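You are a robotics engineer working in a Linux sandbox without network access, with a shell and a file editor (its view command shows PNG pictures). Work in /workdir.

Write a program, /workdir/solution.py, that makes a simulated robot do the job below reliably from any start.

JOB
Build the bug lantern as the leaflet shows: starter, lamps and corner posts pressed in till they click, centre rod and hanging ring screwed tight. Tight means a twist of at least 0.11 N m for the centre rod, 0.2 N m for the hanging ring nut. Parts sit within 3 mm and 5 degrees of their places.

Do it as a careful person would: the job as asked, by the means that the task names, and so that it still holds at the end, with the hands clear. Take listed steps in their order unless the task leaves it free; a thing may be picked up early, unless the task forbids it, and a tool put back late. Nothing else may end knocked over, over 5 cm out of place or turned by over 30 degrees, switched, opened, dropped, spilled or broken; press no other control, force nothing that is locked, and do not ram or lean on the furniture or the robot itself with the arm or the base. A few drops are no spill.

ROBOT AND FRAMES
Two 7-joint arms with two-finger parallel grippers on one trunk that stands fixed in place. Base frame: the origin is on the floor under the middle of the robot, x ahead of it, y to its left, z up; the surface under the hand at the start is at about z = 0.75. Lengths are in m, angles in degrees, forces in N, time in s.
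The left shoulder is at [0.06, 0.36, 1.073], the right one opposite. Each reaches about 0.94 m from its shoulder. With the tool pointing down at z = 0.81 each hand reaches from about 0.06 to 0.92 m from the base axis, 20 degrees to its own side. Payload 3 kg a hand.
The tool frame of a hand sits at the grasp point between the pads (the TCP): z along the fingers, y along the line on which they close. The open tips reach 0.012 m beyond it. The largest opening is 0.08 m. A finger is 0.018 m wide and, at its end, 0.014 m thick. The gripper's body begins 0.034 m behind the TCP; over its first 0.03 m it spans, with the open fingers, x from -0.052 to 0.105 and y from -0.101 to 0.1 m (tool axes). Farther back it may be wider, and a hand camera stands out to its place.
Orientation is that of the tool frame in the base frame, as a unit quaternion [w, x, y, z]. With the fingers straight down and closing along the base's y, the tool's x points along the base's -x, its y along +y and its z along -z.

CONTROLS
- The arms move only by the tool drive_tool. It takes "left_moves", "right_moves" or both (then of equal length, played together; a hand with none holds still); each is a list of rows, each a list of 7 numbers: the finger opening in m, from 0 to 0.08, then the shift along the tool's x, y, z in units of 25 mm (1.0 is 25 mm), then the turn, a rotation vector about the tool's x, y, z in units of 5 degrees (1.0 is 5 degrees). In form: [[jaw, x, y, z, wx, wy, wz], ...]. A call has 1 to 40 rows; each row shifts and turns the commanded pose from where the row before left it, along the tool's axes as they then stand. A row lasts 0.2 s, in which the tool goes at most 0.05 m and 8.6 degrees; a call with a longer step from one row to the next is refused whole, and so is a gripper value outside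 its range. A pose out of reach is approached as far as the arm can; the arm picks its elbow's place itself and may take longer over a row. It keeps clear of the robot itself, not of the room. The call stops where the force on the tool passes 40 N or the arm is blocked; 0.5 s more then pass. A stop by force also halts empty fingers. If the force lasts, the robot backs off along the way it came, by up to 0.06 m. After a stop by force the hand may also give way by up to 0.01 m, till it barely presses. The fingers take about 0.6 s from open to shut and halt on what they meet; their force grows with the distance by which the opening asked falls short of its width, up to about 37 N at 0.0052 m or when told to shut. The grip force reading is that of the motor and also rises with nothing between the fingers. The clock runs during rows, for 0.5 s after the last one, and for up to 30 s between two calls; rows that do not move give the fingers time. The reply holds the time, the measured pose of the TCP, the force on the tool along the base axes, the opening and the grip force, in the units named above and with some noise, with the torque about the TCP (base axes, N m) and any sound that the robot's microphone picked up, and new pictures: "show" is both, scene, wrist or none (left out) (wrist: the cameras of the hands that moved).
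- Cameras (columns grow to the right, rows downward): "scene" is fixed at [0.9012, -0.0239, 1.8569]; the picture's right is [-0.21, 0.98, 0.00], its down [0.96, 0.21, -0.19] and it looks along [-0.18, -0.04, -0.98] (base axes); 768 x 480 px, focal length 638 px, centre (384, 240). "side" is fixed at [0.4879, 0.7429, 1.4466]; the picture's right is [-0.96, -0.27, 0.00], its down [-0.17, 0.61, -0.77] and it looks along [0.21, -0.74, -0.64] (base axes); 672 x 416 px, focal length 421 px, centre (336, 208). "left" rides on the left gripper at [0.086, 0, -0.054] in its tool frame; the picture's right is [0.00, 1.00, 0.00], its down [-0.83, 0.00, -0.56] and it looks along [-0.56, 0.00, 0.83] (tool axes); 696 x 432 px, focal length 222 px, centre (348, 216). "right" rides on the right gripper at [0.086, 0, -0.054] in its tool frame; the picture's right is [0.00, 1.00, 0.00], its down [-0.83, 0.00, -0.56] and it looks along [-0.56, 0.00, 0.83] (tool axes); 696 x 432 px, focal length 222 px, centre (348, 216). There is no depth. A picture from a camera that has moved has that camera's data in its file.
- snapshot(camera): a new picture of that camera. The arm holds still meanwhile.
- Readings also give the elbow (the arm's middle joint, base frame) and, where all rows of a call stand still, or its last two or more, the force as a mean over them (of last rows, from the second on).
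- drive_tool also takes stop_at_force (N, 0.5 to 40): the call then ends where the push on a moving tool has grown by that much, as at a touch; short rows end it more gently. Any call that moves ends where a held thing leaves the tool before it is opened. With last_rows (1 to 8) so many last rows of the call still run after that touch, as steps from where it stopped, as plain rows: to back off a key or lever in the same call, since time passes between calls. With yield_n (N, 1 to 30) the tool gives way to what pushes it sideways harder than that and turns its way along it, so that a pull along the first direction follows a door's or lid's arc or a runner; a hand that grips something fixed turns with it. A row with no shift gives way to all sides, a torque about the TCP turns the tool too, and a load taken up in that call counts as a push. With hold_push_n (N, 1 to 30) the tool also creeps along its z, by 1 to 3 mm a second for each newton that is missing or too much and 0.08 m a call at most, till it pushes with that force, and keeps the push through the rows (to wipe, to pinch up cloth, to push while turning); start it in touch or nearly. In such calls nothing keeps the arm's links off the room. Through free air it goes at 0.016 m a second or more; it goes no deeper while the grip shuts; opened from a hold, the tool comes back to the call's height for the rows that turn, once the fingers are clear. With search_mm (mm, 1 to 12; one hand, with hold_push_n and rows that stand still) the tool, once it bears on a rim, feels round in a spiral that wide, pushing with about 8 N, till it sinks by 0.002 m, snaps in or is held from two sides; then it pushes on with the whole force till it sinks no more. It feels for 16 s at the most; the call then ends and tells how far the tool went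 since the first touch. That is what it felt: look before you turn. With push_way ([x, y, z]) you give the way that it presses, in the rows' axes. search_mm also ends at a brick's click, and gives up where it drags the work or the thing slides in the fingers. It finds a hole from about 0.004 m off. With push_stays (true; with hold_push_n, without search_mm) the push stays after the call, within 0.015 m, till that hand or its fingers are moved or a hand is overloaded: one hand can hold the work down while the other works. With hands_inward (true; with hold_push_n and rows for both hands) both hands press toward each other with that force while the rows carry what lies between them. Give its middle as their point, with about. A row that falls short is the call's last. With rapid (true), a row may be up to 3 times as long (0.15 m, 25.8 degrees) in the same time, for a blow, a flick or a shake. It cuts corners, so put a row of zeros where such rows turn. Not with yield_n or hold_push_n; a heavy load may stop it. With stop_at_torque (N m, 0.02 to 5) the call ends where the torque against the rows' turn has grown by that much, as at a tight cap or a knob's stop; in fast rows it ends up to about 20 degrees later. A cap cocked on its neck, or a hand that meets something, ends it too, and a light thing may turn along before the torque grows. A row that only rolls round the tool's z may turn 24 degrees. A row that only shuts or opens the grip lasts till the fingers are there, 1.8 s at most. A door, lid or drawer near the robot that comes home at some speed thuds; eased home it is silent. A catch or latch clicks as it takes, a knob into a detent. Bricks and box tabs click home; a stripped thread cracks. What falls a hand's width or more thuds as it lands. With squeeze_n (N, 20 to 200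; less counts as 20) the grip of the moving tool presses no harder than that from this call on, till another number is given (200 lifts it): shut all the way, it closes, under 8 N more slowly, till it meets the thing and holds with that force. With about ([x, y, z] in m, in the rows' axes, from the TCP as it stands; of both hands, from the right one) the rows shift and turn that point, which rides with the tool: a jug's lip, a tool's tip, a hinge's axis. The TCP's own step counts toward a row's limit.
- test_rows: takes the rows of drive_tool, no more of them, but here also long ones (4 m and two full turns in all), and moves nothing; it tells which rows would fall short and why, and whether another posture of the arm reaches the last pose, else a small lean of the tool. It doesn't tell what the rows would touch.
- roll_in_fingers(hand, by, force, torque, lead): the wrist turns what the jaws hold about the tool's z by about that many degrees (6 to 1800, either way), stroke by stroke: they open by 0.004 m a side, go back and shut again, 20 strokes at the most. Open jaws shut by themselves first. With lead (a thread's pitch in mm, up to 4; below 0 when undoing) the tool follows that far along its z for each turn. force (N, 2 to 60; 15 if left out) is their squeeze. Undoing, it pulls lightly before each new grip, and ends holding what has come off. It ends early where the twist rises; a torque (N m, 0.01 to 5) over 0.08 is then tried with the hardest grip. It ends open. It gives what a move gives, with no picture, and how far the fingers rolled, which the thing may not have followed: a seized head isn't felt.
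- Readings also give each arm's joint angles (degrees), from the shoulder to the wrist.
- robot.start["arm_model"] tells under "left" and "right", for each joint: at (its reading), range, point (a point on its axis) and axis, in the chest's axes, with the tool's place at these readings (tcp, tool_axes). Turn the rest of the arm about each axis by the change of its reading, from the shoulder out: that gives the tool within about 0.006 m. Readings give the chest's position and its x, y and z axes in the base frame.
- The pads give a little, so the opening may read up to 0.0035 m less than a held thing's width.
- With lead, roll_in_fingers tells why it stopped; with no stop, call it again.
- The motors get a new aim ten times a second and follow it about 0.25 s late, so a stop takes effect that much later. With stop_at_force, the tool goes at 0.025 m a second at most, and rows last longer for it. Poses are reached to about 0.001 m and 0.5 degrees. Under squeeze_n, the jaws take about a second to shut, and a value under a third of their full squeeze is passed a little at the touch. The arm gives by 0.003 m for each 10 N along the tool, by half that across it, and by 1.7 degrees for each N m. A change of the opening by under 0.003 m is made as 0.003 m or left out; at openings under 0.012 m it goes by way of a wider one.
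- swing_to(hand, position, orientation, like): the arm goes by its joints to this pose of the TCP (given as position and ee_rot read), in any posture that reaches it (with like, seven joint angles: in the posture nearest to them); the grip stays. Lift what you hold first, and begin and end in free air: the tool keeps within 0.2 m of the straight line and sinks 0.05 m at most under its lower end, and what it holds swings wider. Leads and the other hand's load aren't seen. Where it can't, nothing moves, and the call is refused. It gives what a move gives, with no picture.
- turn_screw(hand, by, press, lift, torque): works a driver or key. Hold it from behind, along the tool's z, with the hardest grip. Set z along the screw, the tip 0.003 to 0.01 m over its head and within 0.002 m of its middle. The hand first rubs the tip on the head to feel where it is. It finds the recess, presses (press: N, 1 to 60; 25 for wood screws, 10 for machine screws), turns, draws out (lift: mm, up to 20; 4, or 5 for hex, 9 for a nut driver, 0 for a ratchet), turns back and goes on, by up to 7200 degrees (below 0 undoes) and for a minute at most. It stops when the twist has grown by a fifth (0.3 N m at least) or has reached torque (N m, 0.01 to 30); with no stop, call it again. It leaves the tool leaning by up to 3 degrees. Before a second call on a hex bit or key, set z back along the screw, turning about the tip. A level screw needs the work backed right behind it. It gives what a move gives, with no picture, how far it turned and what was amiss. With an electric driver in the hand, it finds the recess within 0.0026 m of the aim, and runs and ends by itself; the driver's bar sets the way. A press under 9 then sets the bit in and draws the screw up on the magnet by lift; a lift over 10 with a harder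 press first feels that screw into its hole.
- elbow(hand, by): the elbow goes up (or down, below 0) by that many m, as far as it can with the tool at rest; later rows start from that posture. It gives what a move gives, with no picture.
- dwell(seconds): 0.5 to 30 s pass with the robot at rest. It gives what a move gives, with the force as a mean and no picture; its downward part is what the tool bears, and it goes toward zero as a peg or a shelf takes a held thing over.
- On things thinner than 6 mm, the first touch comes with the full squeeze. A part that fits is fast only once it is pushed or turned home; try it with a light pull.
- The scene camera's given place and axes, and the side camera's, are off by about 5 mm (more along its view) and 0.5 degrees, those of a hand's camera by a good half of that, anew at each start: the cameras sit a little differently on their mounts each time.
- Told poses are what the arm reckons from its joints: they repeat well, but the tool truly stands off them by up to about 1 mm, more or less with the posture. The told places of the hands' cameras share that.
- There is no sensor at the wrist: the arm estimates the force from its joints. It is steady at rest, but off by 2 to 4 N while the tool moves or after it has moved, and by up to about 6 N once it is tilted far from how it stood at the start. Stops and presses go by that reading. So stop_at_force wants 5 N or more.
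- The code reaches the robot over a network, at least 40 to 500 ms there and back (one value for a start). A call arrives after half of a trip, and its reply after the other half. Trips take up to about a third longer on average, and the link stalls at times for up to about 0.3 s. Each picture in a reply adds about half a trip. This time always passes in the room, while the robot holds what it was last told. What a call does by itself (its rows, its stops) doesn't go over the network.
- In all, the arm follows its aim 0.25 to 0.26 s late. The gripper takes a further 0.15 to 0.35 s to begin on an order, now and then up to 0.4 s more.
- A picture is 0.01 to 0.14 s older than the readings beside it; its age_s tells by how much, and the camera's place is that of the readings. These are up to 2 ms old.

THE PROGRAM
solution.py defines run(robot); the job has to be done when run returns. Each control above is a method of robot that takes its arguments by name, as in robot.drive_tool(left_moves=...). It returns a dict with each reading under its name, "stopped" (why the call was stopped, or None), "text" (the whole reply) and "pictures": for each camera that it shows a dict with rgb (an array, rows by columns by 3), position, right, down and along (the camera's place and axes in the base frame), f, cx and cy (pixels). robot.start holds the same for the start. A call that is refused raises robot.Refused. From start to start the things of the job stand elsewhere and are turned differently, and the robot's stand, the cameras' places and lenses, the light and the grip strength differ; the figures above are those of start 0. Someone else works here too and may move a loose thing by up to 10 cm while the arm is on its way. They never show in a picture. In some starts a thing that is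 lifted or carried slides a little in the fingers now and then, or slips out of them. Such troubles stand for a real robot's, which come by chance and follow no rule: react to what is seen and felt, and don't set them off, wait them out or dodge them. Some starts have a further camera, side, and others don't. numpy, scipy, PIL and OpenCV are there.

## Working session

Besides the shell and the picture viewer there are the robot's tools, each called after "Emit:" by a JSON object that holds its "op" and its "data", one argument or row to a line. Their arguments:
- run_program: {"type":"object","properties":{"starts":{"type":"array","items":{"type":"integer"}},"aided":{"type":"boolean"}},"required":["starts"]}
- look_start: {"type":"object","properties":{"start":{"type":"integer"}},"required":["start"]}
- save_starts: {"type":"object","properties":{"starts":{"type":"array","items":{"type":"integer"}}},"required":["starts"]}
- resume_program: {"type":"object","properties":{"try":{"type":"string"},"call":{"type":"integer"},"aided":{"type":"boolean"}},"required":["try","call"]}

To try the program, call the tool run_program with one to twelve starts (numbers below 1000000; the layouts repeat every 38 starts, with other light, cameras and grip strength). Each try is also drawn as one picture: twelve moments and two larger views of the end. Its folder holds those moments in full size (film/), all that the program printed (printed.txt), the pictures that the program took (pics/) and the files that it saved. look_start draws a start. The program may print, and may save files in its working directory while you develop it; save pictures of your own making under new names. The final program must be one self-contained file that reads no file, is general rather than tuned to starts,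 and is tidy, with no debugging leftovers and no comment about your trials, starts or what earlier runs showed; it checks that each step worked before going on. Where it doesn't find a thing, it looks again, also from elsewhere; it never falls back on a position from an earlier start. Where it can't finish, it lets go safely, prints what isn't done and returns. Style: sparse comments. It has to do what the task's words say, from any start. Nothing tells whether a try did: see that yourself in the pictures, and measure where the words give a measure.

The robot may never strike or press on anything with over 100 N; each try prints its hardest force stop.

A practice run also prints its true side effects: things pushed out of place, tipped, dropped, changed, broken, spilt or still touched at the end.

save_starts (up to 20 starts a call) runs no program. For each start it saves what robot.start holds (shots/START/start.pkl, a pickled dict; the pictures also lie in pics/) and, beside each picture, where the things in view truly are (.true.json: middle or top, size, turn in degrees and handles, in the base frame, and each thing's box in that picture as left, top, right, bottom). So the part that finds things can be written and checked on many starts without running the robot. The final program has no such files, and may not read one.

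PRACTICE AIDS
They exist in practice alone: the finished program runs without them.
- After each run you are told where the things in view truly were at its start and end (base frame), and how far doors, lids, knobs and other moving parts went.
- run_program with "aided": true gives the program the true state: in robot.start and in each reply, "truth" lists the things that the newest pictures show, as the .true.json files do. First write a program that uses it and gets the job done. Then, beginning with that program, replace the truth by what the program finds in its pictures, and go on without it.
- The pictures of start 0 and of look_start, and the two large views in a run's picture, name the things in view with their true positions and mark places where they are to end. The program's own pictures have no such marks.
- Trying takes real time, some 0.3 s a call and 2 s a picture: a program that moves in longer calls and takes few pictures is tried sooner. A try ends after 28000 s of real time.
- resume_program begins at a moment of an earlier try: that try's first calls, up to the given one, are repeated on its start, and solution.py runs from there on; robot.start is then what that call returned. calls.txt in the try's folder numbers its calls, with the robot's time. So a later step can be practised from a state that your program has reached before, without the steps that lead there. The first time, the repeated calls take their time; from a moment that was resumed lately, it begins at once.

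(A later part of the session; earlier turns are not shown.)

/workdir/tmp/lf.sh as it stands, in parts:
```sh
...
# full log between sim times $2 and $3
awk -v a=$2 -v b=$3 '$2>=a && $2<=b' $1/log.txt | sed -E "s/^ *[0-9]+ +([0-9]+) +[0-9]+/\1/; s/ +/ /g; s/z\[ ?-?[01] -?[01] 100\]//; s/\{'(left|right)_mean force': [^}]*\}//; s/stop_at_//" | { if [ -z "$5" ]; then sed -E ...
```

View /workdir/tmp/a.jpg

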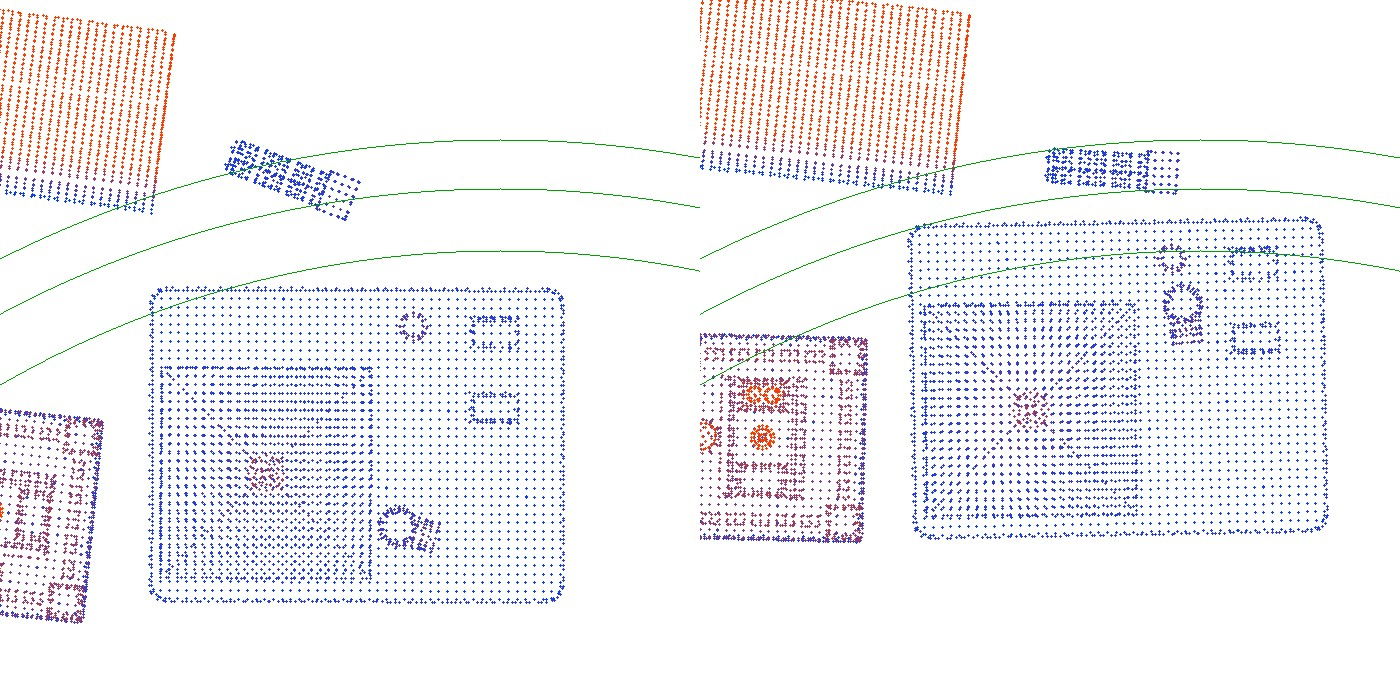

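```bash
cd /workdir; grep -l DRAGGED runs/*/log.txt; for f in $(grep -l DRAGGED runs/*/log.txt); do echo $f; grep -B9 -A12 DRAGGED $f | sed -E "s/^ *[0-9]+ +([0-9]+) +[0-9]+/\1/; s/ +/ /g; s/ q \[[^]]*\]//" | cut -c1-210; done; cd tmp; OMP_NUM_THREADS=1 python3 t42.py $(seq 0 37)
```

```text
runs/011_start42/log.txt
runs/011_start45/log.txt
runs/011_start51/log.txt
runs/011_start53/log.txt
runs/011_start59/log.txt
runs/011_start67/log.txt
runs/011_start68/log.txt
runs/011_start77/log.txt
runs/011_start42/log.txt
535 PICK lamp right spot(0,61,w8) at [-23.4 -8.9 60.2] along [71. 71. 2.] x [-71. 71. -2.] skew 0 drag (-60, -60, -70) cost 88.5 lean 45 [ -21. 89. 37. 41. -28. 15. -200.]
559 #244 r drive 28 [ 947.6 -428.2 836.2] F [-0.9, -2.1, -1.7] T [0.27, -0.3, 0.14] gap 80.1/0 {'right_mean force': [-0.74, -2.33, -1.9]}
559 view 50 right
559 refit lamp 1.17 [ 940.5 -369.1 759.3] z[ 22 -98 -3] yaw 102.4 ERR [-0.2 -1.3 -0.5] tilt 92.0/92 yaw 102.4/-78.0
562 #246 r drive 1 [ 947.6 -428.2 836.4] F [-1.1, -2.1, -1.9] T [0.26, -0.33, 0.11] gap 19.8/0 {'right_mean force': [-0.98, -1.95, -1.77]}
563 #247 r drive 1 [ 945.5 -430.9 800.1] F [1.0, -2.3, -2.7] T [0.33, -0.16, 0.09] gap 19.8/0 
565 #248 r drive 1 {'stop_at_force': 6} [ 944.7 -429.8 778.7] F [0.2, -1.7, 0.6] T [0.14, -0.12, 0.13] gap 19.5/0 stopped in row 1 (right hand): the force on the tool changed by as much as was asked; the comman
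570 #249 r drive 24 {'hold_push_n': 8, 'push_way': [-0.709401137102956, -5.196814352800838e-05, 0.704804954562853]} [ 887.8 -487.8 778. ] F [-0.2, 1.1, 8.5] T [0.42, -0.28, 0.16] gap 20.0/1 
572 #250 r drive 2 [ 870.3 -465.4 840.7] F [-1.2, -2.0, -2.0] T [0.2, -0.17, 0.21] gap 19.8/0 
572 DRAGGED (-60, -60, -70) ERR [-14.2 -0.5 -0.5] tilt 92.0/92 yaw 32.4/-120.0
578 #251 r drive 28 [ 769. -507.2 990.7] F [-0.6, -0.3, -0.4] T [-0.03, -0.04, 0.04] gap 79.8/0 {'right_mean force': [-0.75, -0.31, -0.32]}
578 view 51 right
581 #253 r drive 8 [ 785.7 -386.9 990.9] F [0.2, 0.0, -0.7] T [-0.02, 0.07, 0.02] gap 79.8/0 {'right_mean force': [0.08, -0.02, -0.73]}
581 view 52 right
581 seek lamp 1.40 [ 936.1 -448.1 759.4] z[-50 -87 -3] yaw 102.0 ERR [-0.9 -0.7 -0.1] tilt 91.6/92 yaw 102.0/-120.0
581 refit lamp 1.39 [ 935.8 -448.1 759.7] z[-49 -87 -3] yaw 60.7 ERR [-1. -0.7 -0.1] tilt 92.0/92 yaw 60.7/-120.0
581 PICK lamp right spot(0,76,w27) at [-9.1 -0. 75.7] along [ 71. 0. -71.] x [-71. 0. -71.] skew -18 drag None cost 35.3 lean 47 [-25. 83. 24. 41. 31. 41. 91.]
592 #255 r drive 30 [ 898.9 -512.9 820.4] F [0.7, -1.4, -1.1] T [0.11, 0.03, 0.04] gap 79.8/0 {'right_mean force': [0.44, -1.25, -1.46]}
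592 view 53 right
592 refit lamp 1.20 [ 936.1 -448.1 759.4] z[-50 -87 -3] yaw 60.3 ERR [-1.1 -0.5 -0.4] tilt 92.0/92 yaw 60.3/-120.0
592 #257 test every row is in reach
594 #258 r drive 1 [ 899. -512.9 820.7] F [0.5, -1.4, -1.0] T [0.11, 0.04, 0.02] gap 45.8/0 {'right_mean force': [0.55, -1.44, -1.01]}
runs/011_start45/log.txt
526 #258 r drive 24 [ 860.5 -354. 837.4] F [-0.1, 0.7, 0.7] T [0.04, 0.16, -0.22] gap 79.7/0 {'right_mean force': [-0.42, 0.67, 1.08]}
526 view 56 right
526 refit lamp 1.17 [ 852.8 -415. 759.5] z[20 98 -3] yaw -101.3 ERR [ 1.1 -0.5 -0.3] tilt 92.0/92 yaw -101.3/79.0
528 #260 r drive 1 [ 860.3 -354.2 837.3] F [-0.3, 0.9, 0.6] T [0.02, 0.14, -0.23] gap 19.9/0 {'right_mean force': [-0.32, 0.6, 0.59]}
530 #261 r drive 1 [ 863.9 -355.2 802.1] F [1.5, 2.4, -0.3] T [-0.14, 0.19, -0.45] gap 19.9/0 
531 #262 r drive 1 {'stop_at_force': 6} [ 863.6 -354.7 782.5] F [0.4, 1.2, 0.2] T [-0.03, 0.15, -0.39] gap 19.9/0 stopped in row 1 (right hand): the force on the tool changed by as much as was asked; the comman
532 #263 r drive 1 {'stop_at_force': 6} [ 864.1 -355.6 778.1] F [0.0, -0.7, 1.8] T [0.29, 0.22, -0.28] gap 19.9/0 stopped in row 1 (right hand): the force on the tool changed by as much as was asked; the comman
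536 #264 r drive 16 {'hold_push_n': 8, 'push_way': [-0.7041809971409079, 0.002739046315692592, 0.710015225816262]} [ 864.3 -415.3 776.1] F [0.3, 2.3, 7.5] T [0.04, 0.03, -0.23] gap 20.2/1 
537 #265 r drive 2 [ 845.2 -391.9 841.9] F [0.7, 0.8, -0.8] T [-0.01, 0.03, -0.23] gap 19.9/0 
537 DRAGGED (0, -60, -42) ERR [-3.4 -1.8 -0.3] tilt 92.0/92 yaw -143.3/42.0
544 #266 r drive 28 [ 767.3 -519.6 991. ] F [0.8, 0.3, -1.5] T [0.07, 0.18, -0.14] gap 79.7/0 {'right_mean force': [0.98, 0.42, -1.15]}
544 view 57 right
546 #268 r drive 8 [ 783.1 -381.5 989.6] F [0.0, 1.0, 2.3] T [-0.03, 0.16, -0.18] gap 79.7/0 {'right_mean force': [-0.2, 0.59, 2.17]}
546 view 58 right
546 seek lamp 1.30 [ 823.1 -453.4 758.8] z[73 68 -2] yaw -136.0 ERR [ 0.5 1.3 -0.1] tilt 90.9/92 yaw -136.0/42.0
546 refit lamp 1.25 [ 822.9 -453.3 759.7] z[73 68 -3] yaw -137.3 ERR [ 0.5 1.3 -0.1] tilt 92.0/92 yaw -137.3/42.0
546 PICK lamp right spot(0,12,w32) at [-4.2 -0. 11.9] along [100. -0. -0.] x [ -0. -0. -100.] skew 0 drag None cost 51.9 lean 2 [ -6. 69. -1. 53. -1. 59. -48.]
572 #270 r drive 14 [ 830.9 -446. 819.2] F [-0.1, -0.1, 0.4] T [-0.07, -0.02, -0.04] gap 79.7/0 {'right_mean force': [-0.19, -0.35, 0.42]}
572 view 59 right
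572 refit lamp 1.15 [ 823.3 -453.5 759.4] z[73 68 -3] yaw -137.3 ERR [ 0.9 1.1 -0.3] tilt 91.9/92 yaw -137.3/42.0
572 #272 test every row is in reach
574 #273 r drive 1 [ 830.8 -446. 819.3] F [-0.1, 0.0, 0.4] T [-0.08, -0.02, -0.03] gap 43.7/0 {'right_mean force': [-0.13, -0.11, 0.46]}
runs/011_start51/log.txt
470 PICK lamp right spot(0,61,w8) at [-23.4 -0.9 60.2] along [71. 71. 2.] x [-71. 71. -2.] skew 0 drag (-15, -30, -42) cost 62.3 lean 45 [ 1. 70. -13. 70. -5. -3. -158.]
506 #218 r drive 25 [ 898.7 -462.6 837.7] F [-2.0, 0.3, 1.8] T [0.06, 0.0, -0.05] gap 80.0/0 {'right_mean force': [-1.87, 0.93, 1.31]}
506 view 45 right
506 refit lamp 1.07 [ 914.8 -405.4 759.7] z[-26 -96 -3] yaw 74.8 ERR [ 0.9 -1. -0.1] tilt 92.0/92 yaw 74.8/-105.0
508 #220 r drive 1 [ 898.6 -462.5 837.7] F [-2.0, 0.3, 2.0] T [0.06, 0.03, -0.05] gap 20.3/0 {'right_mean force': [-2.06, 0.44, 1.96]}
510 #221 r drive 1 [ 897.4 -463.8 800.5] F [-0.1, 1.2, -0.7] T [0.04, -0.15, -0.1] gap 20.3/0 
512 #222 r drive 1 {'stop_at_force': 6} [ 898. -464.4 777.6] F [1.4, 0.2, 0.5] T [0.06, -0.03, -0.01] gap 20.3/0 stopped in row 1 (right hand): the force on the tool changed by as much as was asked; the command
514 #223 r drive 8 {'hold_push_n': 8, 'push_way': [-0.7070207564718495, -0.004931123119235076, 0.7071756033283085]} [ 884.5 -492.3 775.5] F [0.2, 3.8, 10.6] T [0.2, -0.08, -0.19] gap 20.3/0 
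515 #224 r drive 2 [ 866.4 -469.2 839.5] F [1.1, 0.3, -0.1] T [0.12, -0.08, -0.3] gap 20.3/0 
515 DRAGGED (-15, -30, -42) ERR [-5.5 -3.1 -0.1] tilt 92.0/92 yaw 32.8/-142.0
522 #225 r drive 28 [ 769.3 -505.5 989.9] F [-1.5, 0.4, 0.7] T [0.06, -0.19, -0.04] gap 80.0/0 {'right_mean force': [-1.1, 0.48, 0.38]}
522 view 46 right
524 #227 r drive 8 [ 783.3 -385.4 990.4] F [-0.6, -1.0, 0.3] T [0.11, -0.15, -0.06] gap 80.0/0 {'right_mean force': [-0.24, -0.5, 0.59]}
524 view 47 right
524 seek lamp 1.42 [ 937.6 -455.3 759.9] z[-79 -61 -4] yaw 42.6 ERR [ 0.3 -0.6 -0.2] tilt 92.3/92 yaw 42.6/-142.0
524 refit lamp 1.39 [ 937.7 -455.4 759.8] z[-79 -61 -3] yaw 37.8 ERR [ 0.3 -0.5 -0.1] tilt 92.0/92 yaw 37.8/-142.0
524 PICK lamp right spot(0,91,w27) at [-9.8 -0. 90.7] along [ 80. 0. -60.] x [-60. 0. -80.] skew 0 drag None cost 27.6 lean 39 [-25. 69. 18. 64. 33. 31. 95.]
535 #229 r drive 30 [ 864.9 -511.9 822.1] F [-4.1, -1.6, -2.6] T [0.25, -0.43, -0.14] gap 80.0/0 {'right_mean force': [-3.27, -1.02, -2.97]}
535 view 48 right
535 refit lamp 1.16 [ 938.1 -455.7 759.8] z[-79 -61 -4] yaw 37.9 ERR [ 0.7 -0.8 -0.1] tilt 92.0/92 yaw 37.9/-142.0
535 #231 test every row is in reach
538 #232 r drive 1 [ 864.9 -511.8 822.4] F [-4.0, -1.6, -2.5] T [0.22, -0.42, -0.14] gap 38.6/0 {'right_mean force': [-4.07, -1.58, -2.52]}
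--
624 PICK lamp right spot(0,61,w8) at [-23.4 -0.9 60.2] along [71. 71. 2.] x [-71. 71. -2.] skew 0 drag (15, 0, 0) cost 81.6 lean 45 [ 17. 73. -22. 65. -11. 2. -139.]
645 #269 r drive 23 [ 909.2 -305.7 835.1] F [-0.2, -0.7, 1.2] T [0.21, 0.01, 0.06] gap 79.6/0 {'right_mean force': [0.01, -0.39, 0.26]}
645 view 56 right
645 refit lamp 1.11 [ 926.1 -247. 759.4] z[-23 -97 -4] yaw 76.9 ERR [ 1.1 -1.1 -0.5] tilt 92.0/92 yaw 76.9/-103.0
647 #271 r drive 1 [ 909.3 -305.8 835.4] F [-0.1, -0.6, 1.2] T [0.22, 0.04, 0.06] gap 20.7/0 {'right_mean force': [-0.16, -0.63, 1.25]}
648 #272 r drive 1 [ 910.7 -306.3 800.1] F [-0.9, 0.6, 0.8] T [0.16, 0.05, -0.05] gap 20.7/0 
650 #273 r drive 1 {'stop_at_force': 6} [ 912.1 -306.6 777.8] F [-2.1, 1.2, -1.1] T [0.01, -0.33, -0.12] gap 20.7/0 stopped in row 1 (right hand): the force on the tool changed by as much as was asked; the comm
653 #274 r drive 8 {'hold_push_n': 8, 'push_way': [-0.7078589030993111, 0.0028960480636051195, 0.7063479215009084]} [ 927.2 -305.2 777.4] F [-5.9, 1.2, 9.0] T [0.13, -0.39, -0.05] gap 20.7/0 
654 #275 r drive 2 [ 898.4 -300. 840.5] F [-1.3, 0.5, 0.1] T [0.13, -0.08, -0.06] gap 20.7/0 
654 DRAGGED (15, 0, 0) ERR [ 0.1 -2.1 -0.5] tilt 92.0/92 yaw 76.9/-104.0
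662 #276 r drive 39 [ 784.6 -322.6 990.9] F [-1.1, -0.6, 0.7] T [0.18, -0.19, -0.07] gap 80.0/0 {'right_mean force': [-0.96, -0.61, 0.74]}
662 view 57 right
665 #278 r drive 8 [ 769.2 -217.3 990.6] F [0.6, 0.6, -0.2] T [-0.03, -0.01, -0.02] gap 80.0/0 {'right_mean force': [0.51, 0.84, -0.21]}
665 view 58 right
665 seek lamp 1.41 [ 941.4 -244.6 759.9] z[-23 -97 -4] yaw 95.5 ERR [ 0.4 0.4 -0.3] tilt 92.4/92 yaw 95.5/-104.0
665 refit lamp 1.38 [ 941.6 -244.6 759.7] z[-23 -97 -3] yaw 76.6 ERR [ 0.3 0.4 -0.1] tilt 92.0/92 yaw 76.6/-104.0
665 PICK lamp right spot(0,76,w27) at [-9.3 -0. 75.7] along [ 80. 0. -60.] x [-60. 0. -80.] skew -30 drag None cost 45.9 lean 39 [ -4. 85. 9. 34. 33. 40. 107.]
675 #280 r drive 29 [ 923.3 -319. 822.8] F [-1.5, 0.2, -0.4] T [0.06, 0.02, -0.09] gap 80.0/0 {'right_mean force': [-1.71, -0.28, -1.02]}
675 view 59 right
675 refit lamp 1.17 [ 942.2 -245. 759.6] z[-24 -97 -4] yaw 76.2 ERR [ 0.7 0.1 -0.2] tilt 92.0/92 yaw 76.2/-104.0
675 #282 test every row is in reach
678 #283 r drive 1 [ 923.3 -318.9 823. ] F [-1.4, 0.2, -0.4] T [0.07, 0.05, -0.08] gap 51.1/0 {'right_mean force': [-1.45, 0.18, -0.34]}
runs/011_start53/log.txt
655 #272 r drive 24 [ 729.3 -365.4 835.7] F [1.8, 1.2, -1.0] T [-0.36, 0.27, 0.09] gap 80.0/0 {'right_mean force': [1.93, 1.15, -1.88]}
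655 view 62 right
655 refit lamp 0.61 [ 672.4 -367.2 759.5] z[100 3 -3] yaw -178.0 ERR [-22.2 -0.6 -0.3] tilt 92.0/92 yaw -178.0/-179.0
655 seek lamp 0.30 [ 672. -366.8 757.2] z[100 2 -2] yaw -145.5 ERR [-22.5 -0.9 -1.9] tilt 91.2/92 yaw -145.5/-179.0
661 #274 r drive 1 [ 729.1 -365.6 835.7] F [2.0, 1.0, -0.8] T [-0.28, 0.28, 0.08] gap 20.3/0 {'right_mean force': [2.02, 1.0, -0.85]}
662 #275 r drive 1 [ 733.7 -364.3 801.3] F [1.9, 1.2, -0.3] T [-0.32, 0.09, -0.11] gap 20.3/0 
664 #276 r drive 1 {'stop_at_force': 6} [ 732.6 -363.9 775.3] F [1.7, 1.3, -3.0] T [-0.63, 0.17, -0.04] gap 20.3/0 stopped in row 1 (right hand): the force on the tool changed by as much as was asked; the comma
666 #277 r drive 8 {'hold_push_n': 8, 'push_way': [-0.7022724321516685, -0.0010388261264769882, 0.7119075444747436]} [ 720. -391.9 774.1] F [2.5, 3.4, 5.9] T [-0.61, 0.03, -0.08] gap 20.4/1 
668 #278 r drive 2 [ 724.2 -365. 839.7] F [2.5, 0.7, -2.1] T [-0.37, 0.25, -0.01] gap 20.3/0 
668 DRAGGED (-15, -30, -14) ERR [-24.2 3.5 -0.3] tilt 92.0/92 yaw 168.0/167.0
672 #279 r drive 21 [ 618.9 -453.1 990.1] F [-0.2, 0.0, -1.4] T [-0.11, -0.06, -0.07] gap 80.0/0 {'right_mean force': [-0.02, -0.21, -1.5]}
672 view 63 right
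675 #281 r drive 9 [ 687.1 -311.5 990.1] F [-0.1, -0.7, -1.3] T [-0.06, -0.1, -0.06] gap 80.0/0 {'right_mean force': [0.39, -0.6, -1.28]}
675 view 64 right
675 seek lamp 1.18 [ 785.8 -410.3 758.7] z[-97 22 -4] yaw -20.4 ERR [ 0.6 -1.5 -1.6] tilt 92.5/92 yaw -20.4/167.0
675 refit lamp 1.13 [ 785.2 -410.2 759.4] z[-97 22 -3] yaw -12.9 ERR [ 0.1 -1.4 -0.4] tilt 92.0/92 yaw -12.9/167.0
675 PICK lamp right spot(0,61,w8) at [-23.4 0.9 60.2] along [ 71. -71. 2.] x [-71. -71. -2.] skew 0 drag (-30, 0, 14) cost 60.9 lean 45 [-30. 51. 22. 95. 41. 46. 56.]
711 #283 r drive 25 [ 725.3 -397.6 836.7] F [-1.4, 0.4, 0.2] T [-0.08, -0.14, -0.04] gap 80.0/0 {'right_mean force': [-1.44, -0.13, -0.22]}
711 view 65 right
711 refit lamp 1.18 [ 785.4 -409.2 759.4] z[-97 22 -4] yaw -12.6 ERR [ 0.2 -0.6 -0.4] tilt 92.0/92 yaw -12.6/167.0
713 #285 r drive 1 [ 725.3 -397.5 836.9] F [-1.5, 0.4, 0.2] T [-0.09, -0.13, -0.05] gap 20.3/0 {'right_mean force': [-1.46, 0.19, 0.36]}
714 #286 r drive 1 [ 725.4 -396.1 800.2] F [-1.5, -0.3, -0.9] T [0.1, -0.16, -0.09] gap 20.3/0 
716 #287 r drive 1 {'stop_at_force': 6} [ 725.9 -396.6 776. ] F [-0.2, 0.3, 0.9] T [-0.03, 0.01, 0.06] gap 20.3/0 stopped in row 1 (right hand): the force on the tool changed by as much as was asked; the comman
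718 #288 r drive 8 {'hold_push_n': 8, 'push_way': [-0.7039618001041341, -0.001189249583512797, 0.7102368405536105]} [ 697.3 -397.5 774.4] F [2.5, -0.3, 7.4] T [0.16, -0.24, 0.13] gap 20.6/1 
719 #289 r drive 2 [ 696.1 -426.6 839.7] F [-0.4, -0.3, 0.0] T [0.24, -0.02, 0.11] gap 20.3/0 
719 DRAGGED (-30, 0, 14) ERR [-5.8 -0.5 -0.4] tilt 92.0/92 yaw 1.4/180.0
724 #290 r drive 23 [ 717.6 -464.2 990.2] F [0.2, 0.2, -0.7] T [-0.11, -0.02, 0.0] gap 79.3/0 {'right_mean force': [0.18, 0.11, -0.9]}
724 view 66 right
727 #292 r drive 9 [ 782.6 -324.2 990.5] F [0.2, 0.4, -1.5] T [0.06, -0.15, 0.02] gap 79.3/0 {'right_mean force': [-0.08, 0.54, -1.13]}
727 view 67 right
727 seek lamp 1.06 [ 762.3 -395.8 759.7] z[-100 1 -4] yaw 2.0 ERR [-0.1 -0.4 -0.5] tilt 92.4/92 yaw 2.0/180.0
727 refit lamp 1.06 [ 762.3 -395.7 759.6] z[-100 1 -4] yaw -0.4 ERR [-0.2 -0.4 -0.2] tilt 92.0/92 yaw -0.4/180.0
727 PICK lamp right spot(0,76,w27) at [-9.2 -0. 75.7] along [ 80. 0. -60.] x [-60. 0. -80.] skew 18 drag None cost 36.5 lean 39 [ -31. 49. 22. 124. -18. -23. -200.]
741 #294 r drive 39 [ 685.2 -394.2 821. ] F [-0.8, -1.5, -0.6] T [0.11, -0.06, 0.01] gap 79.3/0 {'right_mean force': [-0.19, -1.03, -0.83]}
741 view 68 right
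741 refit lamp 1.16 [ 762.6 -395.3 759.6] z[-100 1 -3] yaw -0.3 ERR [ 0.1 0.1 -0.2] tilt 92.0/92 yaw -0.3/180.0
741 #296 test every row is in reach
743 #297 r drive 1 [ 685.1 -394.4 821.1] F [-0.6, -1.4, -0.3] T [0.11, -0.03, -0.02] gap 46.4/0 {'right_mean force': [-0.69, -1.45, -0.23]}
runs/011_start59/log.txt
815 PICK lamp right spot(0,61,w8) at [-23.4 0.9 60.2] along [ 71. -71. 2.] x [-71. -71. -2.] skew 0 drag (15, -30, -28) cost 65.4 lean 45 [ 24. 69. -17. 74. -7. -5. -151.]
835 #335 r drive 26 [ 872.5 -172.2 836.1] F [-2.2, 0.3, 1.1] T [0.0, -0.15, -0.03] gap 79.9/0 {'right_mean force': [-2.46, 0.01, 0.59], 'stops so far': '3, the hardest at 46 N'}
835 view 65 right
835 refit lamp 1.14 [ 876.6 -234.1 759.3] z[ -3 100 -3] yaw -88.5 ERR [ 0.9 0.4 -0.5] tilt 92.0/92 yaw -88.5/92.0
838 #337 r drive 1 [ 872.5 -172.3 836.3] F [-2.1, 0.2, 1.2] T [0.0, -0.14, -0.02] gap 20.5/0 {'right_mean force': [-2.12, 0.21, 1.19], 'stops so far': '3, the hardest at 46 N'}
839 #338 r drive 1 [ 873.6 -172.4 801.2] F [-3.4, 0.4, 0.1] T [0.07, -0.26, 0.03] gap 20.5/0 {'stops so far': '3, the hardest at 46 N'}
842 #339 r drive 1 {'stop_at_force': 6} [ 873.9 -174. 777. ] F [-2.9, 0.6, 0.8] T [0.07, -0.29, -0.07] gap 20.5/0 stopped in row 1 (right hand): the force on the tool changed by as much as was asked; the comman
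844 #340 r drive 8 {'hold_push_n': 8, 'push_way': [-0.7048214596690413, -0.0014292033892537512, 0.7093833007392225]} [ 889.4 -201.6 775.7] F [-5.2, 1.0, 7.2] T [0.05, -0.21, 0.03] gap 19.8/0 {'stops so far': '3
846 #341 r drive 2 [ 861.9 -190.9 840.8] F [-1.7, -0.2, 0.2] T [0.08, -0.17, 0.18] gap 20.5/0 {'stops so far': '3, the hardest at 46 N'}
846 DRAGGED (15, -30, -28) ERR [-2.2 -5.2 -0.5] tilt 92.0/92 yaw -116.5/66.0
854 #342 r drive 35 [ 785.3 -328.7 990.5] F [-0.2, -0.7, 0.8] T [0.05, 0.02, -0.01] gap 79.5/0 {'right_mean force': [-0.26, -0.58, 0.85], 'stops so far': '3, the hardest at 46 N'}
854 view 66 right
858 #344 r drive 8 [ 769.1 -212.5 989.8] F [-1.8, -1.3, 1.7] T [0.1, -0.23, 0.06] gap 79.5/0 {'right_mean force': [-1.84, -1.28, 1.66], 'stops so far': '3, the hardest at 46 N'}
858 view 67 right
858 seek lamp 1.44 [ 868.5 -253.5 758.2] z[39 92 -1] yaw 178.2 ERR [ 1.1 0.8 -0.3] tilt 90.5/92 yaw 178.2/66.0
858 refit lamp 1.40 [ 867.8 -253.4 759.7] z[40 92 -3] yaw -113.9 ERR [ 0.9 0.6 -0.1] tilt 92.0/92 yaw -113.9/66.0
858 PICK lamp right spot(0,12,w32) at [-11. 0. 11.6] along [80. 0. 60.] x [-60. 0. 80.] skew 0 drag None cost 61.9 lean 35 [-6. 72. 17. 56. 24. 42. 95.]
878 #346 r drive 26 [ 873. -240.9 825.7] F [-1.6, 1.3, 2.1] T [-0.21, -0.11, -0.2] gap 79.5/0 {'right_mean force': [-1.64, 1.23, 1.58], 'stops so far': '3, the hardest at 46 N'}
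878 view 68 right
878 refit lamp 1.17 [ 867.9 -253.8 759.7] z[40 91 -3] yaw -114.2 ERR [ 1.1 0.2 -0.1] tilt 92.0/92 yaw -114.2/66.0
878 #348 test every row is in reach
882 #349 r drive 1 [ 873. -240.9 826. ] F [-1.6, 1.2, 2.2] T [-0.2, -0.11, -0.2] gap 43.6/0 {'right_mean force': [-1.6, 1.3, 2.14], 'stops so far': '3, the hardest at 46 N'}
runs/011_start67/log.txt
1044 PICK lamp right spot(0,61,w8) at [-23.4 -0.9 60.2] along [71. 71. 2.] x [-71. 71. -2.] skew 0 drag (-60, 0, -42) cost 64.7 lean 45 [ 2. 79. -4. 51. -2. 5. -173.]
1067 #434 r drive 39 [ 941.3 -357.1 836.4] F [0.0, 0.9, -1.2] T [-0.08, -0.16, -0.18] gap 79.7/0 {'right_mean force': [0.28, 0.61, -1.53]}
1067 view 56 right
1067 refit lamp 1.17 [ 946.8 -297.9 759.1] z[ -5 -100 -3] yaw 87.4 ERR [-1.7 -0.3 -0.7] tilt 92.0/92 yaw 87.4/-93.0
1070 #436 r drive 1 [ 941.3 -357.2 836.7] F [-0.1, 1.0, -1.1] T [-0.09, -0.16, -0.19] gap 20.1/0 {'right_mean force': [-0.04, 0.93, -1.12]}
1071 #437 r drive 1 [ 943.4 -359.1 800.7] F [0.5, 1.4, -1.5] T [-0.14, -0.09, -0.09] gap 20.1/0 
1073 #438 r drive 1 {'stop_at_force': 6} [ 943.1 -358. 774.7] F [0.2, 1.3, -1.0] T [-0.09, -0.1, 0.07] gap 20.1/0 stopped in row 1 (right hand): the force on the tool changed by as much as was asked; the comman
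1077 #439 r drive 16 {'hold_push_n': 8, 'push_way': [-0.7074174204776834, 0.002381823013765421, 0.7067919921192031]} [ 886.2 -357.2 774.1] F [0.7, 1.1, 7.8] T [0.06, -0.56, -0.06] gap 20.1/1 
1079 #440 r drive 2 [ 863. -337.6 836.2] F [-2.0, 0.1, -1.7] T [-0.21, -0.58, 0.1] gap 20.1/0 
1079 DRAGGED (-60, 0, -42) ERR [-5.4 -1.3 -0.7] tilt 92.0/92 yaw 45.4/-134.0
1086 #441 r drive 29 [ 784.9 -382.7 989.8] F [2.0, -1.4, -0.8] T [0.17, 0.07, -0.09] gap 80.0/0 {'right_mean force': [1.87, -1.43, -0.83]}
1086 view 57 right
1089 #443 r drive 8 [ 779.3 -269.1 990.7] F [0.1, -2.2, -0.5] T [0.28, -0.13, -0.18] gap 80.0/0 {'right_mean force': [0.43, -1.56, -0.53]}
1089 view 58 right
1089 seek lamp 1.42 [ 928. -314.6 759.8] z[-69 -72 -4] yaw 66.7 ERR [-3.3 -0.4 -0.4] tilt 92.4/92 yaw 66.7/-134.0
1089 refit lamp 1.41 [ 927.9 -314.5 759.7] z[-69 -72 -3] yaw 46.2 ERR [-3.5 -0.3 -0.1] tilt 92.0/92 yaw 46.2/-134.0
1089 PICK lamp right spot(0,91,w27) at [-9.8 -0. 90.7] along [ 80. 0. -60.] x [-60. 0. -80.] skew 0 drag None cost 27.5 lean 39 [-16. 66. 18. 70. 36. 27. 92.]
1100 #445 r drive 29 [ 865.8 -380.5 822. ] F [2.2, -0.4, -1.3] T [0.08, 0.3, -0.03] gap 80.0/0 {'right_mean force': [2.88, -0.15, -1.9]}
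1100 view 59 right
1100 refit lamp 1.15 [ 929.6 -314.9 759.5] z[-69 -72 -4] yaw 46.2 ERR [-1.9 -0.6 -0.3] tilt 92.0/92 yaw 46.2/-134.0
1100 #447 test every row is in reach
1103 #448 r drive 1 [ 865.8 -380.5 822.1] F [2.3, -0.4, -1.3] T [0.08, 0.3, -0.03] gap 38.7/0 {'right_mean force': [2.27, -0.43, -1.26]}
runs/011_start68/log.txt
592 PICK lamp right spot(0,61,w8) at [-23.4 0.9 60.2] along [ 71. -71. 2.] x [-71. -71. -2.] skew 0 drag (0, 0, -14) cost 65.1 lean 45 [ 29. 74. -25. 64. -15. 6. -129.]
614 #253 r drive 24 [ 891.1 -158.4 836. ] F [-0.6, 1.1, 0.1] T [0.01, -0.14, -0.11] gap 80.0/0 {'right_mean force': [-0.6, 0.84, 0.2]}
614 view 53 right
614 refit lamp 1.12 [ 883.7 -218.4 759.7] z[13 99 -4] yaw -97.3 ERR [ 0.3 1.6 -0.2] tilt 92.0/92 yaw -97.3/83.0
617 #255 r drive 1 [ 891.1 -158.4 836.2] F [-0.7, 1.1, 0.1] T [0.01, -0.12, -0.08] gap 20.2/0 {'right_mean force': [-0.65, 1.06, 0.1]}
618 #256 r drive 1 [ 890.4 -157. 801.3] F [-1.5, 2.1, -0.3] T [-0.19, -0.17, -0.28] gap 20.2/0 
620 #257 r drive 1 {'stop_at_force': 6} [ 890.8 -158.1 776.1] F [-0.7, 2.5, -0.1] T [-0.1, 0.0, -0.15] gap 20.2/0 stopped in row 1 (right hand): the force on the tool changed by as much as was asked; the comman
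622 #258 r drive 8 {'hold_push_n': 8, 'push_way': [-0.7061907101818115, -0.006358940897077031, 0.7079931106469728]} [ 891.1 -156.9 775.1] F [-2.9, 1.5, 8.5] T [0.12, -0.24, -0.03] gap 20.2/0 
624 #259 r drive 2 [ 862.7 -146.8 840. ] F [-1.0, 1.2, 0.7] T [-0.02, 0.0, -0.16] gap 20.2/0 
624 DRAGGED (0, 0, -14) ERR [ 0.3 1.9 -0.2] tilt 92.0/92 yaw -111.3/72.0
632 #260 r drive 37 [ 781.9 -290. 990.1] F [-3.6, -1.2, 0.1] T [0.07, -0.28, -0.19] gap 79.6/0 {'right_mean force': [-3.73, -0.88, 0.28]}
632 view 54 right
635 #262 r drive 8 [ 762.4 -181. 990.6] F [-2.3, -1.8, 1.3] T [0.09, -0.42, -0.17] gap 79.6/0 {'right_mean force': [-2.47, -1.39, 0.98]}
635 view 55 right
635 seek lamp 1.40 [ 872.5 -216.3 759.2] z[30 95 -2] yaw -152.5 ERR [0.3 1.8 0.4] tilt 90.9/92 yaw -152.5/72.0
635 refit lamp 1.38 [ 872.2 -216.3 759.8] z[31 95 -3] yaw -108.2 ERR [ 0.5 1.6 -0. ] tilt 92.0/92 yaw -108.2/72.0
635 PICK lamp right spot(0,12,w32) at [-7. 0. 11.8] along [80. -0. 60.] x [-60. -0. 80.] skew 0 drag None cost 62.8 lean 35 [-2. 78. 17. 44. 22. 49. 95.]
661 #264 r drive 25 [ 875.3 -206.1 820.8] F [-1.4, -1.6, 0.4] T [-0.21, 0.01, -0.29] gap 79.6/0 {'right_mean force': [-1.43, -0.96, 0.04]}
661 view 56 right
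661 refit lamp 1.16 [ 872.3 -216. 759.6] z[31 95 -3] yaw -108.5 ERR [ 0.7 1.9 -0.2] tilt 92.0/92 yaw -108.5/72.0
661 #266 test every row is in reach
663 #267 r drive 1 [ 875.3 -206. 821.1] F [-1.4, -1.6, 0.4] T [-0.25, 0.03, -0.27] gap 43.7/0 {'right_mean force': [-1.45, -1.62, 0.36]}
runs/011_start77/log.txt
509 PICK lamp right spot(0,61,w8) at [-23.4 0.9 60.2] along [ 71. -71. 2.] x [-71. -71. -2.] skew 0 drag (-15, 0, -28) cost 63.7 lean 45 [ 15. 70. -6. 70. -2. -5. -171.]
535 #256 r drive 29 [ 888.9 -196.9 834.2] F [2.1, -1.7, 1.5] T [-0.06, 0.07, 0.29] gap 80.0/0 {'right_mean force': [2.83, -1.49, 0.76]}
535 view 56 right
535 refit lamp 1.08 [ 897.2 -259.5 759.4] z[-13 99 -3] yaw -82.4 ERR [ 0.3 -0.5 -0.4] tilt 92.0/92 yaw -82.4/97.0
536 #258 r drive 1 [ 888.9 -196.9 834.2] F [2.2, -1.7, 1.5] T [-0.08, 0.06, 0.28] gap 20.4/0 {'right_mean force': [2.23, -1.63, 1.59]}
538 #259 r drive 1 [ 888.4 -198.9 800.6] F [3.0, -2.1, -0.1] T [0.15, -0.05, 0.5] gap 20.4/0 
539 #260 r drive 1 {'stop_at_force': 6} [ 888.5 -199.2 776.8] F [2.2, -0.7, 1.8] T [-0.13, 0.1, 0.25] gap 20.4/0 stopped in row 1 (right hand): the force on the tool changed by as much as was asked; the command
542 #261 r drive 8 {'hold_push_n': 8, 'push_way': [-0.7102602615615695, -0.0026400158400950377, 0.7039342236053417]} [ 875.1 -199.4 775.5] F [4.6, -0.2, 7.9] T [-0.03, 0.0, 0.18] gap 20.4/0 
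543 #262 r drive 2 [ 846. -188.9 839.2] F [3.2, -0.6, 2.1] T [0.03, 0.43, 0.08] gap 20.4/0 
543 DRAGGED (-15, 0, -28) ERR [-1.8 0.5 -0.4] tilt 92.0/92 yaw -110.4/73.0
551 #263 r drive 37 [ 785.5 -327.9 990.8] F [2.2, -2.0, 0.6] T [0.22, 0.04, 0.26] gap 79.6/0 {'right_mean force': [2.21, -1.85, 0.66]}
551 view 57 right
553 #265 r drive 8 [ 769.1 -208.6 989.8] F [0.8, -2.4, 1.9] T [0.29, -0.04, 0.15] gap 79.6/0 {'right_mean force': [0.85, -2.21, 1.74]}
553 view 58 right
553 seek lamp 1.41 [ 858.2 -258.8 758.8] z[28 96 -1] yaw -161.0 ERR [-0.1 -0.4 0.2] tilt 90.7/92 yaw -161.0/73.0
553 refit lamp 1.37 [ 857.9 -258.7 759.8] z[29 96 -3] yaw -106.8 ERR [ 0. -0.5 0. ] tilt 92.0/92 yaw -106.8/73.0
553 PICK lamp right spot(0,42,w27) at [-7.8 0. 41.7] along [87. -0. 50.] x [-50. 0. 87.] skew 0 drag None cost 60.0 lean 28 [-0. 77. 13. 45. 18. 51. 98.]
578 #267 r drive 25 [ 869.7 -218. 821.7] F [2.3, -0.2, 2.1] T [-0.17, -0.04, 0.32] gap 79.6/0 {'right_mean force': [2.01, -0.78, 1.14]}
578 view 59 right
578 refit lamp 1.05 [ 858.2 -258.5 759.3] z[29 96 -3] yaw -107.1 ERR [ 0.6 -0.4 -0.5] tilt 92.0/92 yaw -107.1/73.0
578 #269 test every row is in reach
579 #270 r drive 1 [ 869.7 -218. 822. ] F [2.5, -0.2, 1.8] T [-0.15, -0.02, 0.34] gap 39.6/0 {'right_mean force': [2.31, -0.24, 1.98]}
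2 both r 877 off 58 touch 6 (61, array([-23.,   1.,  60.])) 24 ((-45, -30, 0), 66) 9.1s
4 both r 896 off 74 touch 1 (82, array([-23.,  -9.,  60.])) 20 ((-45, -60, -70), 90) 7.3s
5 both r 865 off 112 touch 1 (79, array([-23., -10.,  60.])) 1 ((-15, 90, -14), 106) 7.1s
6 both r 874 off 67 touch 0 [] 0 None 0.1s
6 alone r 874 off 67 touch 8 (59, array([-23.,   1.,  60.])) 23 ((-15, 0, -14), 66) 7.8s
7 both r 804 off 79 touch 6 (59, array([-23.,   1.,  60.])) 25 ((15, -60, -28), 63) 8.2s
10 both r 806 off 97 touch 9 (61, array([-23.,   1.,  60.])) 23 ((15, 0, -42), 66) 7.4s
13 both r 844 off 98 touch 9 (58, array([-23.,  -1.,  60.])) 25 ((-15, -30, -42), 63) 7.4s
13 both r 853 off 107 touch 9 (58, array([-23.,  -1.,  60.])) 8 ((15, 0, -28), 70) 6.6s
15 both r 678 off 178 touch 18 (58, array([-23.,   1.,  60.])) 22 ((15, -30, 0), 61) 9.3s
22 both r 879 off 35 touch 0 [] 0 None 0.1s
22 alone r 879 off 35 touch 0 [] 0 None 0.1s
24 both r 866 off 80 touch 6 (61, array([-23.,  -1.,  60.])) 25 ((-30, -30, -70), 67) 7.9s
27 both r 848 off 104 touch 0 [] 0 None 0.1s
27 alone r 848 off 104 touch 9 (61, array([-23.,   1.,  60.])) 24 ((-30, -60, -56), 66) 7.7s
28 both r 869 off 82 touch 6 (59, array([-23.,   1.,  60.])) 2 ((0, 0, 28), 81) 6.7s
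29 both r 886 off 93 touch 7 (60, array([-23.,  -1.,  60.])) 24 ((-45, -60, -42), 67) 7.2s
32 both r 856 off 76 touch 3 (62, array([-23.,  -3.,  60.])) 21 ((-15, 0, -28), 67) 7.4s
34 both r 806 off 86 touch 6 (59, array([-23.,   1.,  60.])) 25 ((-15, -60, -42), 64) 7.7s
```

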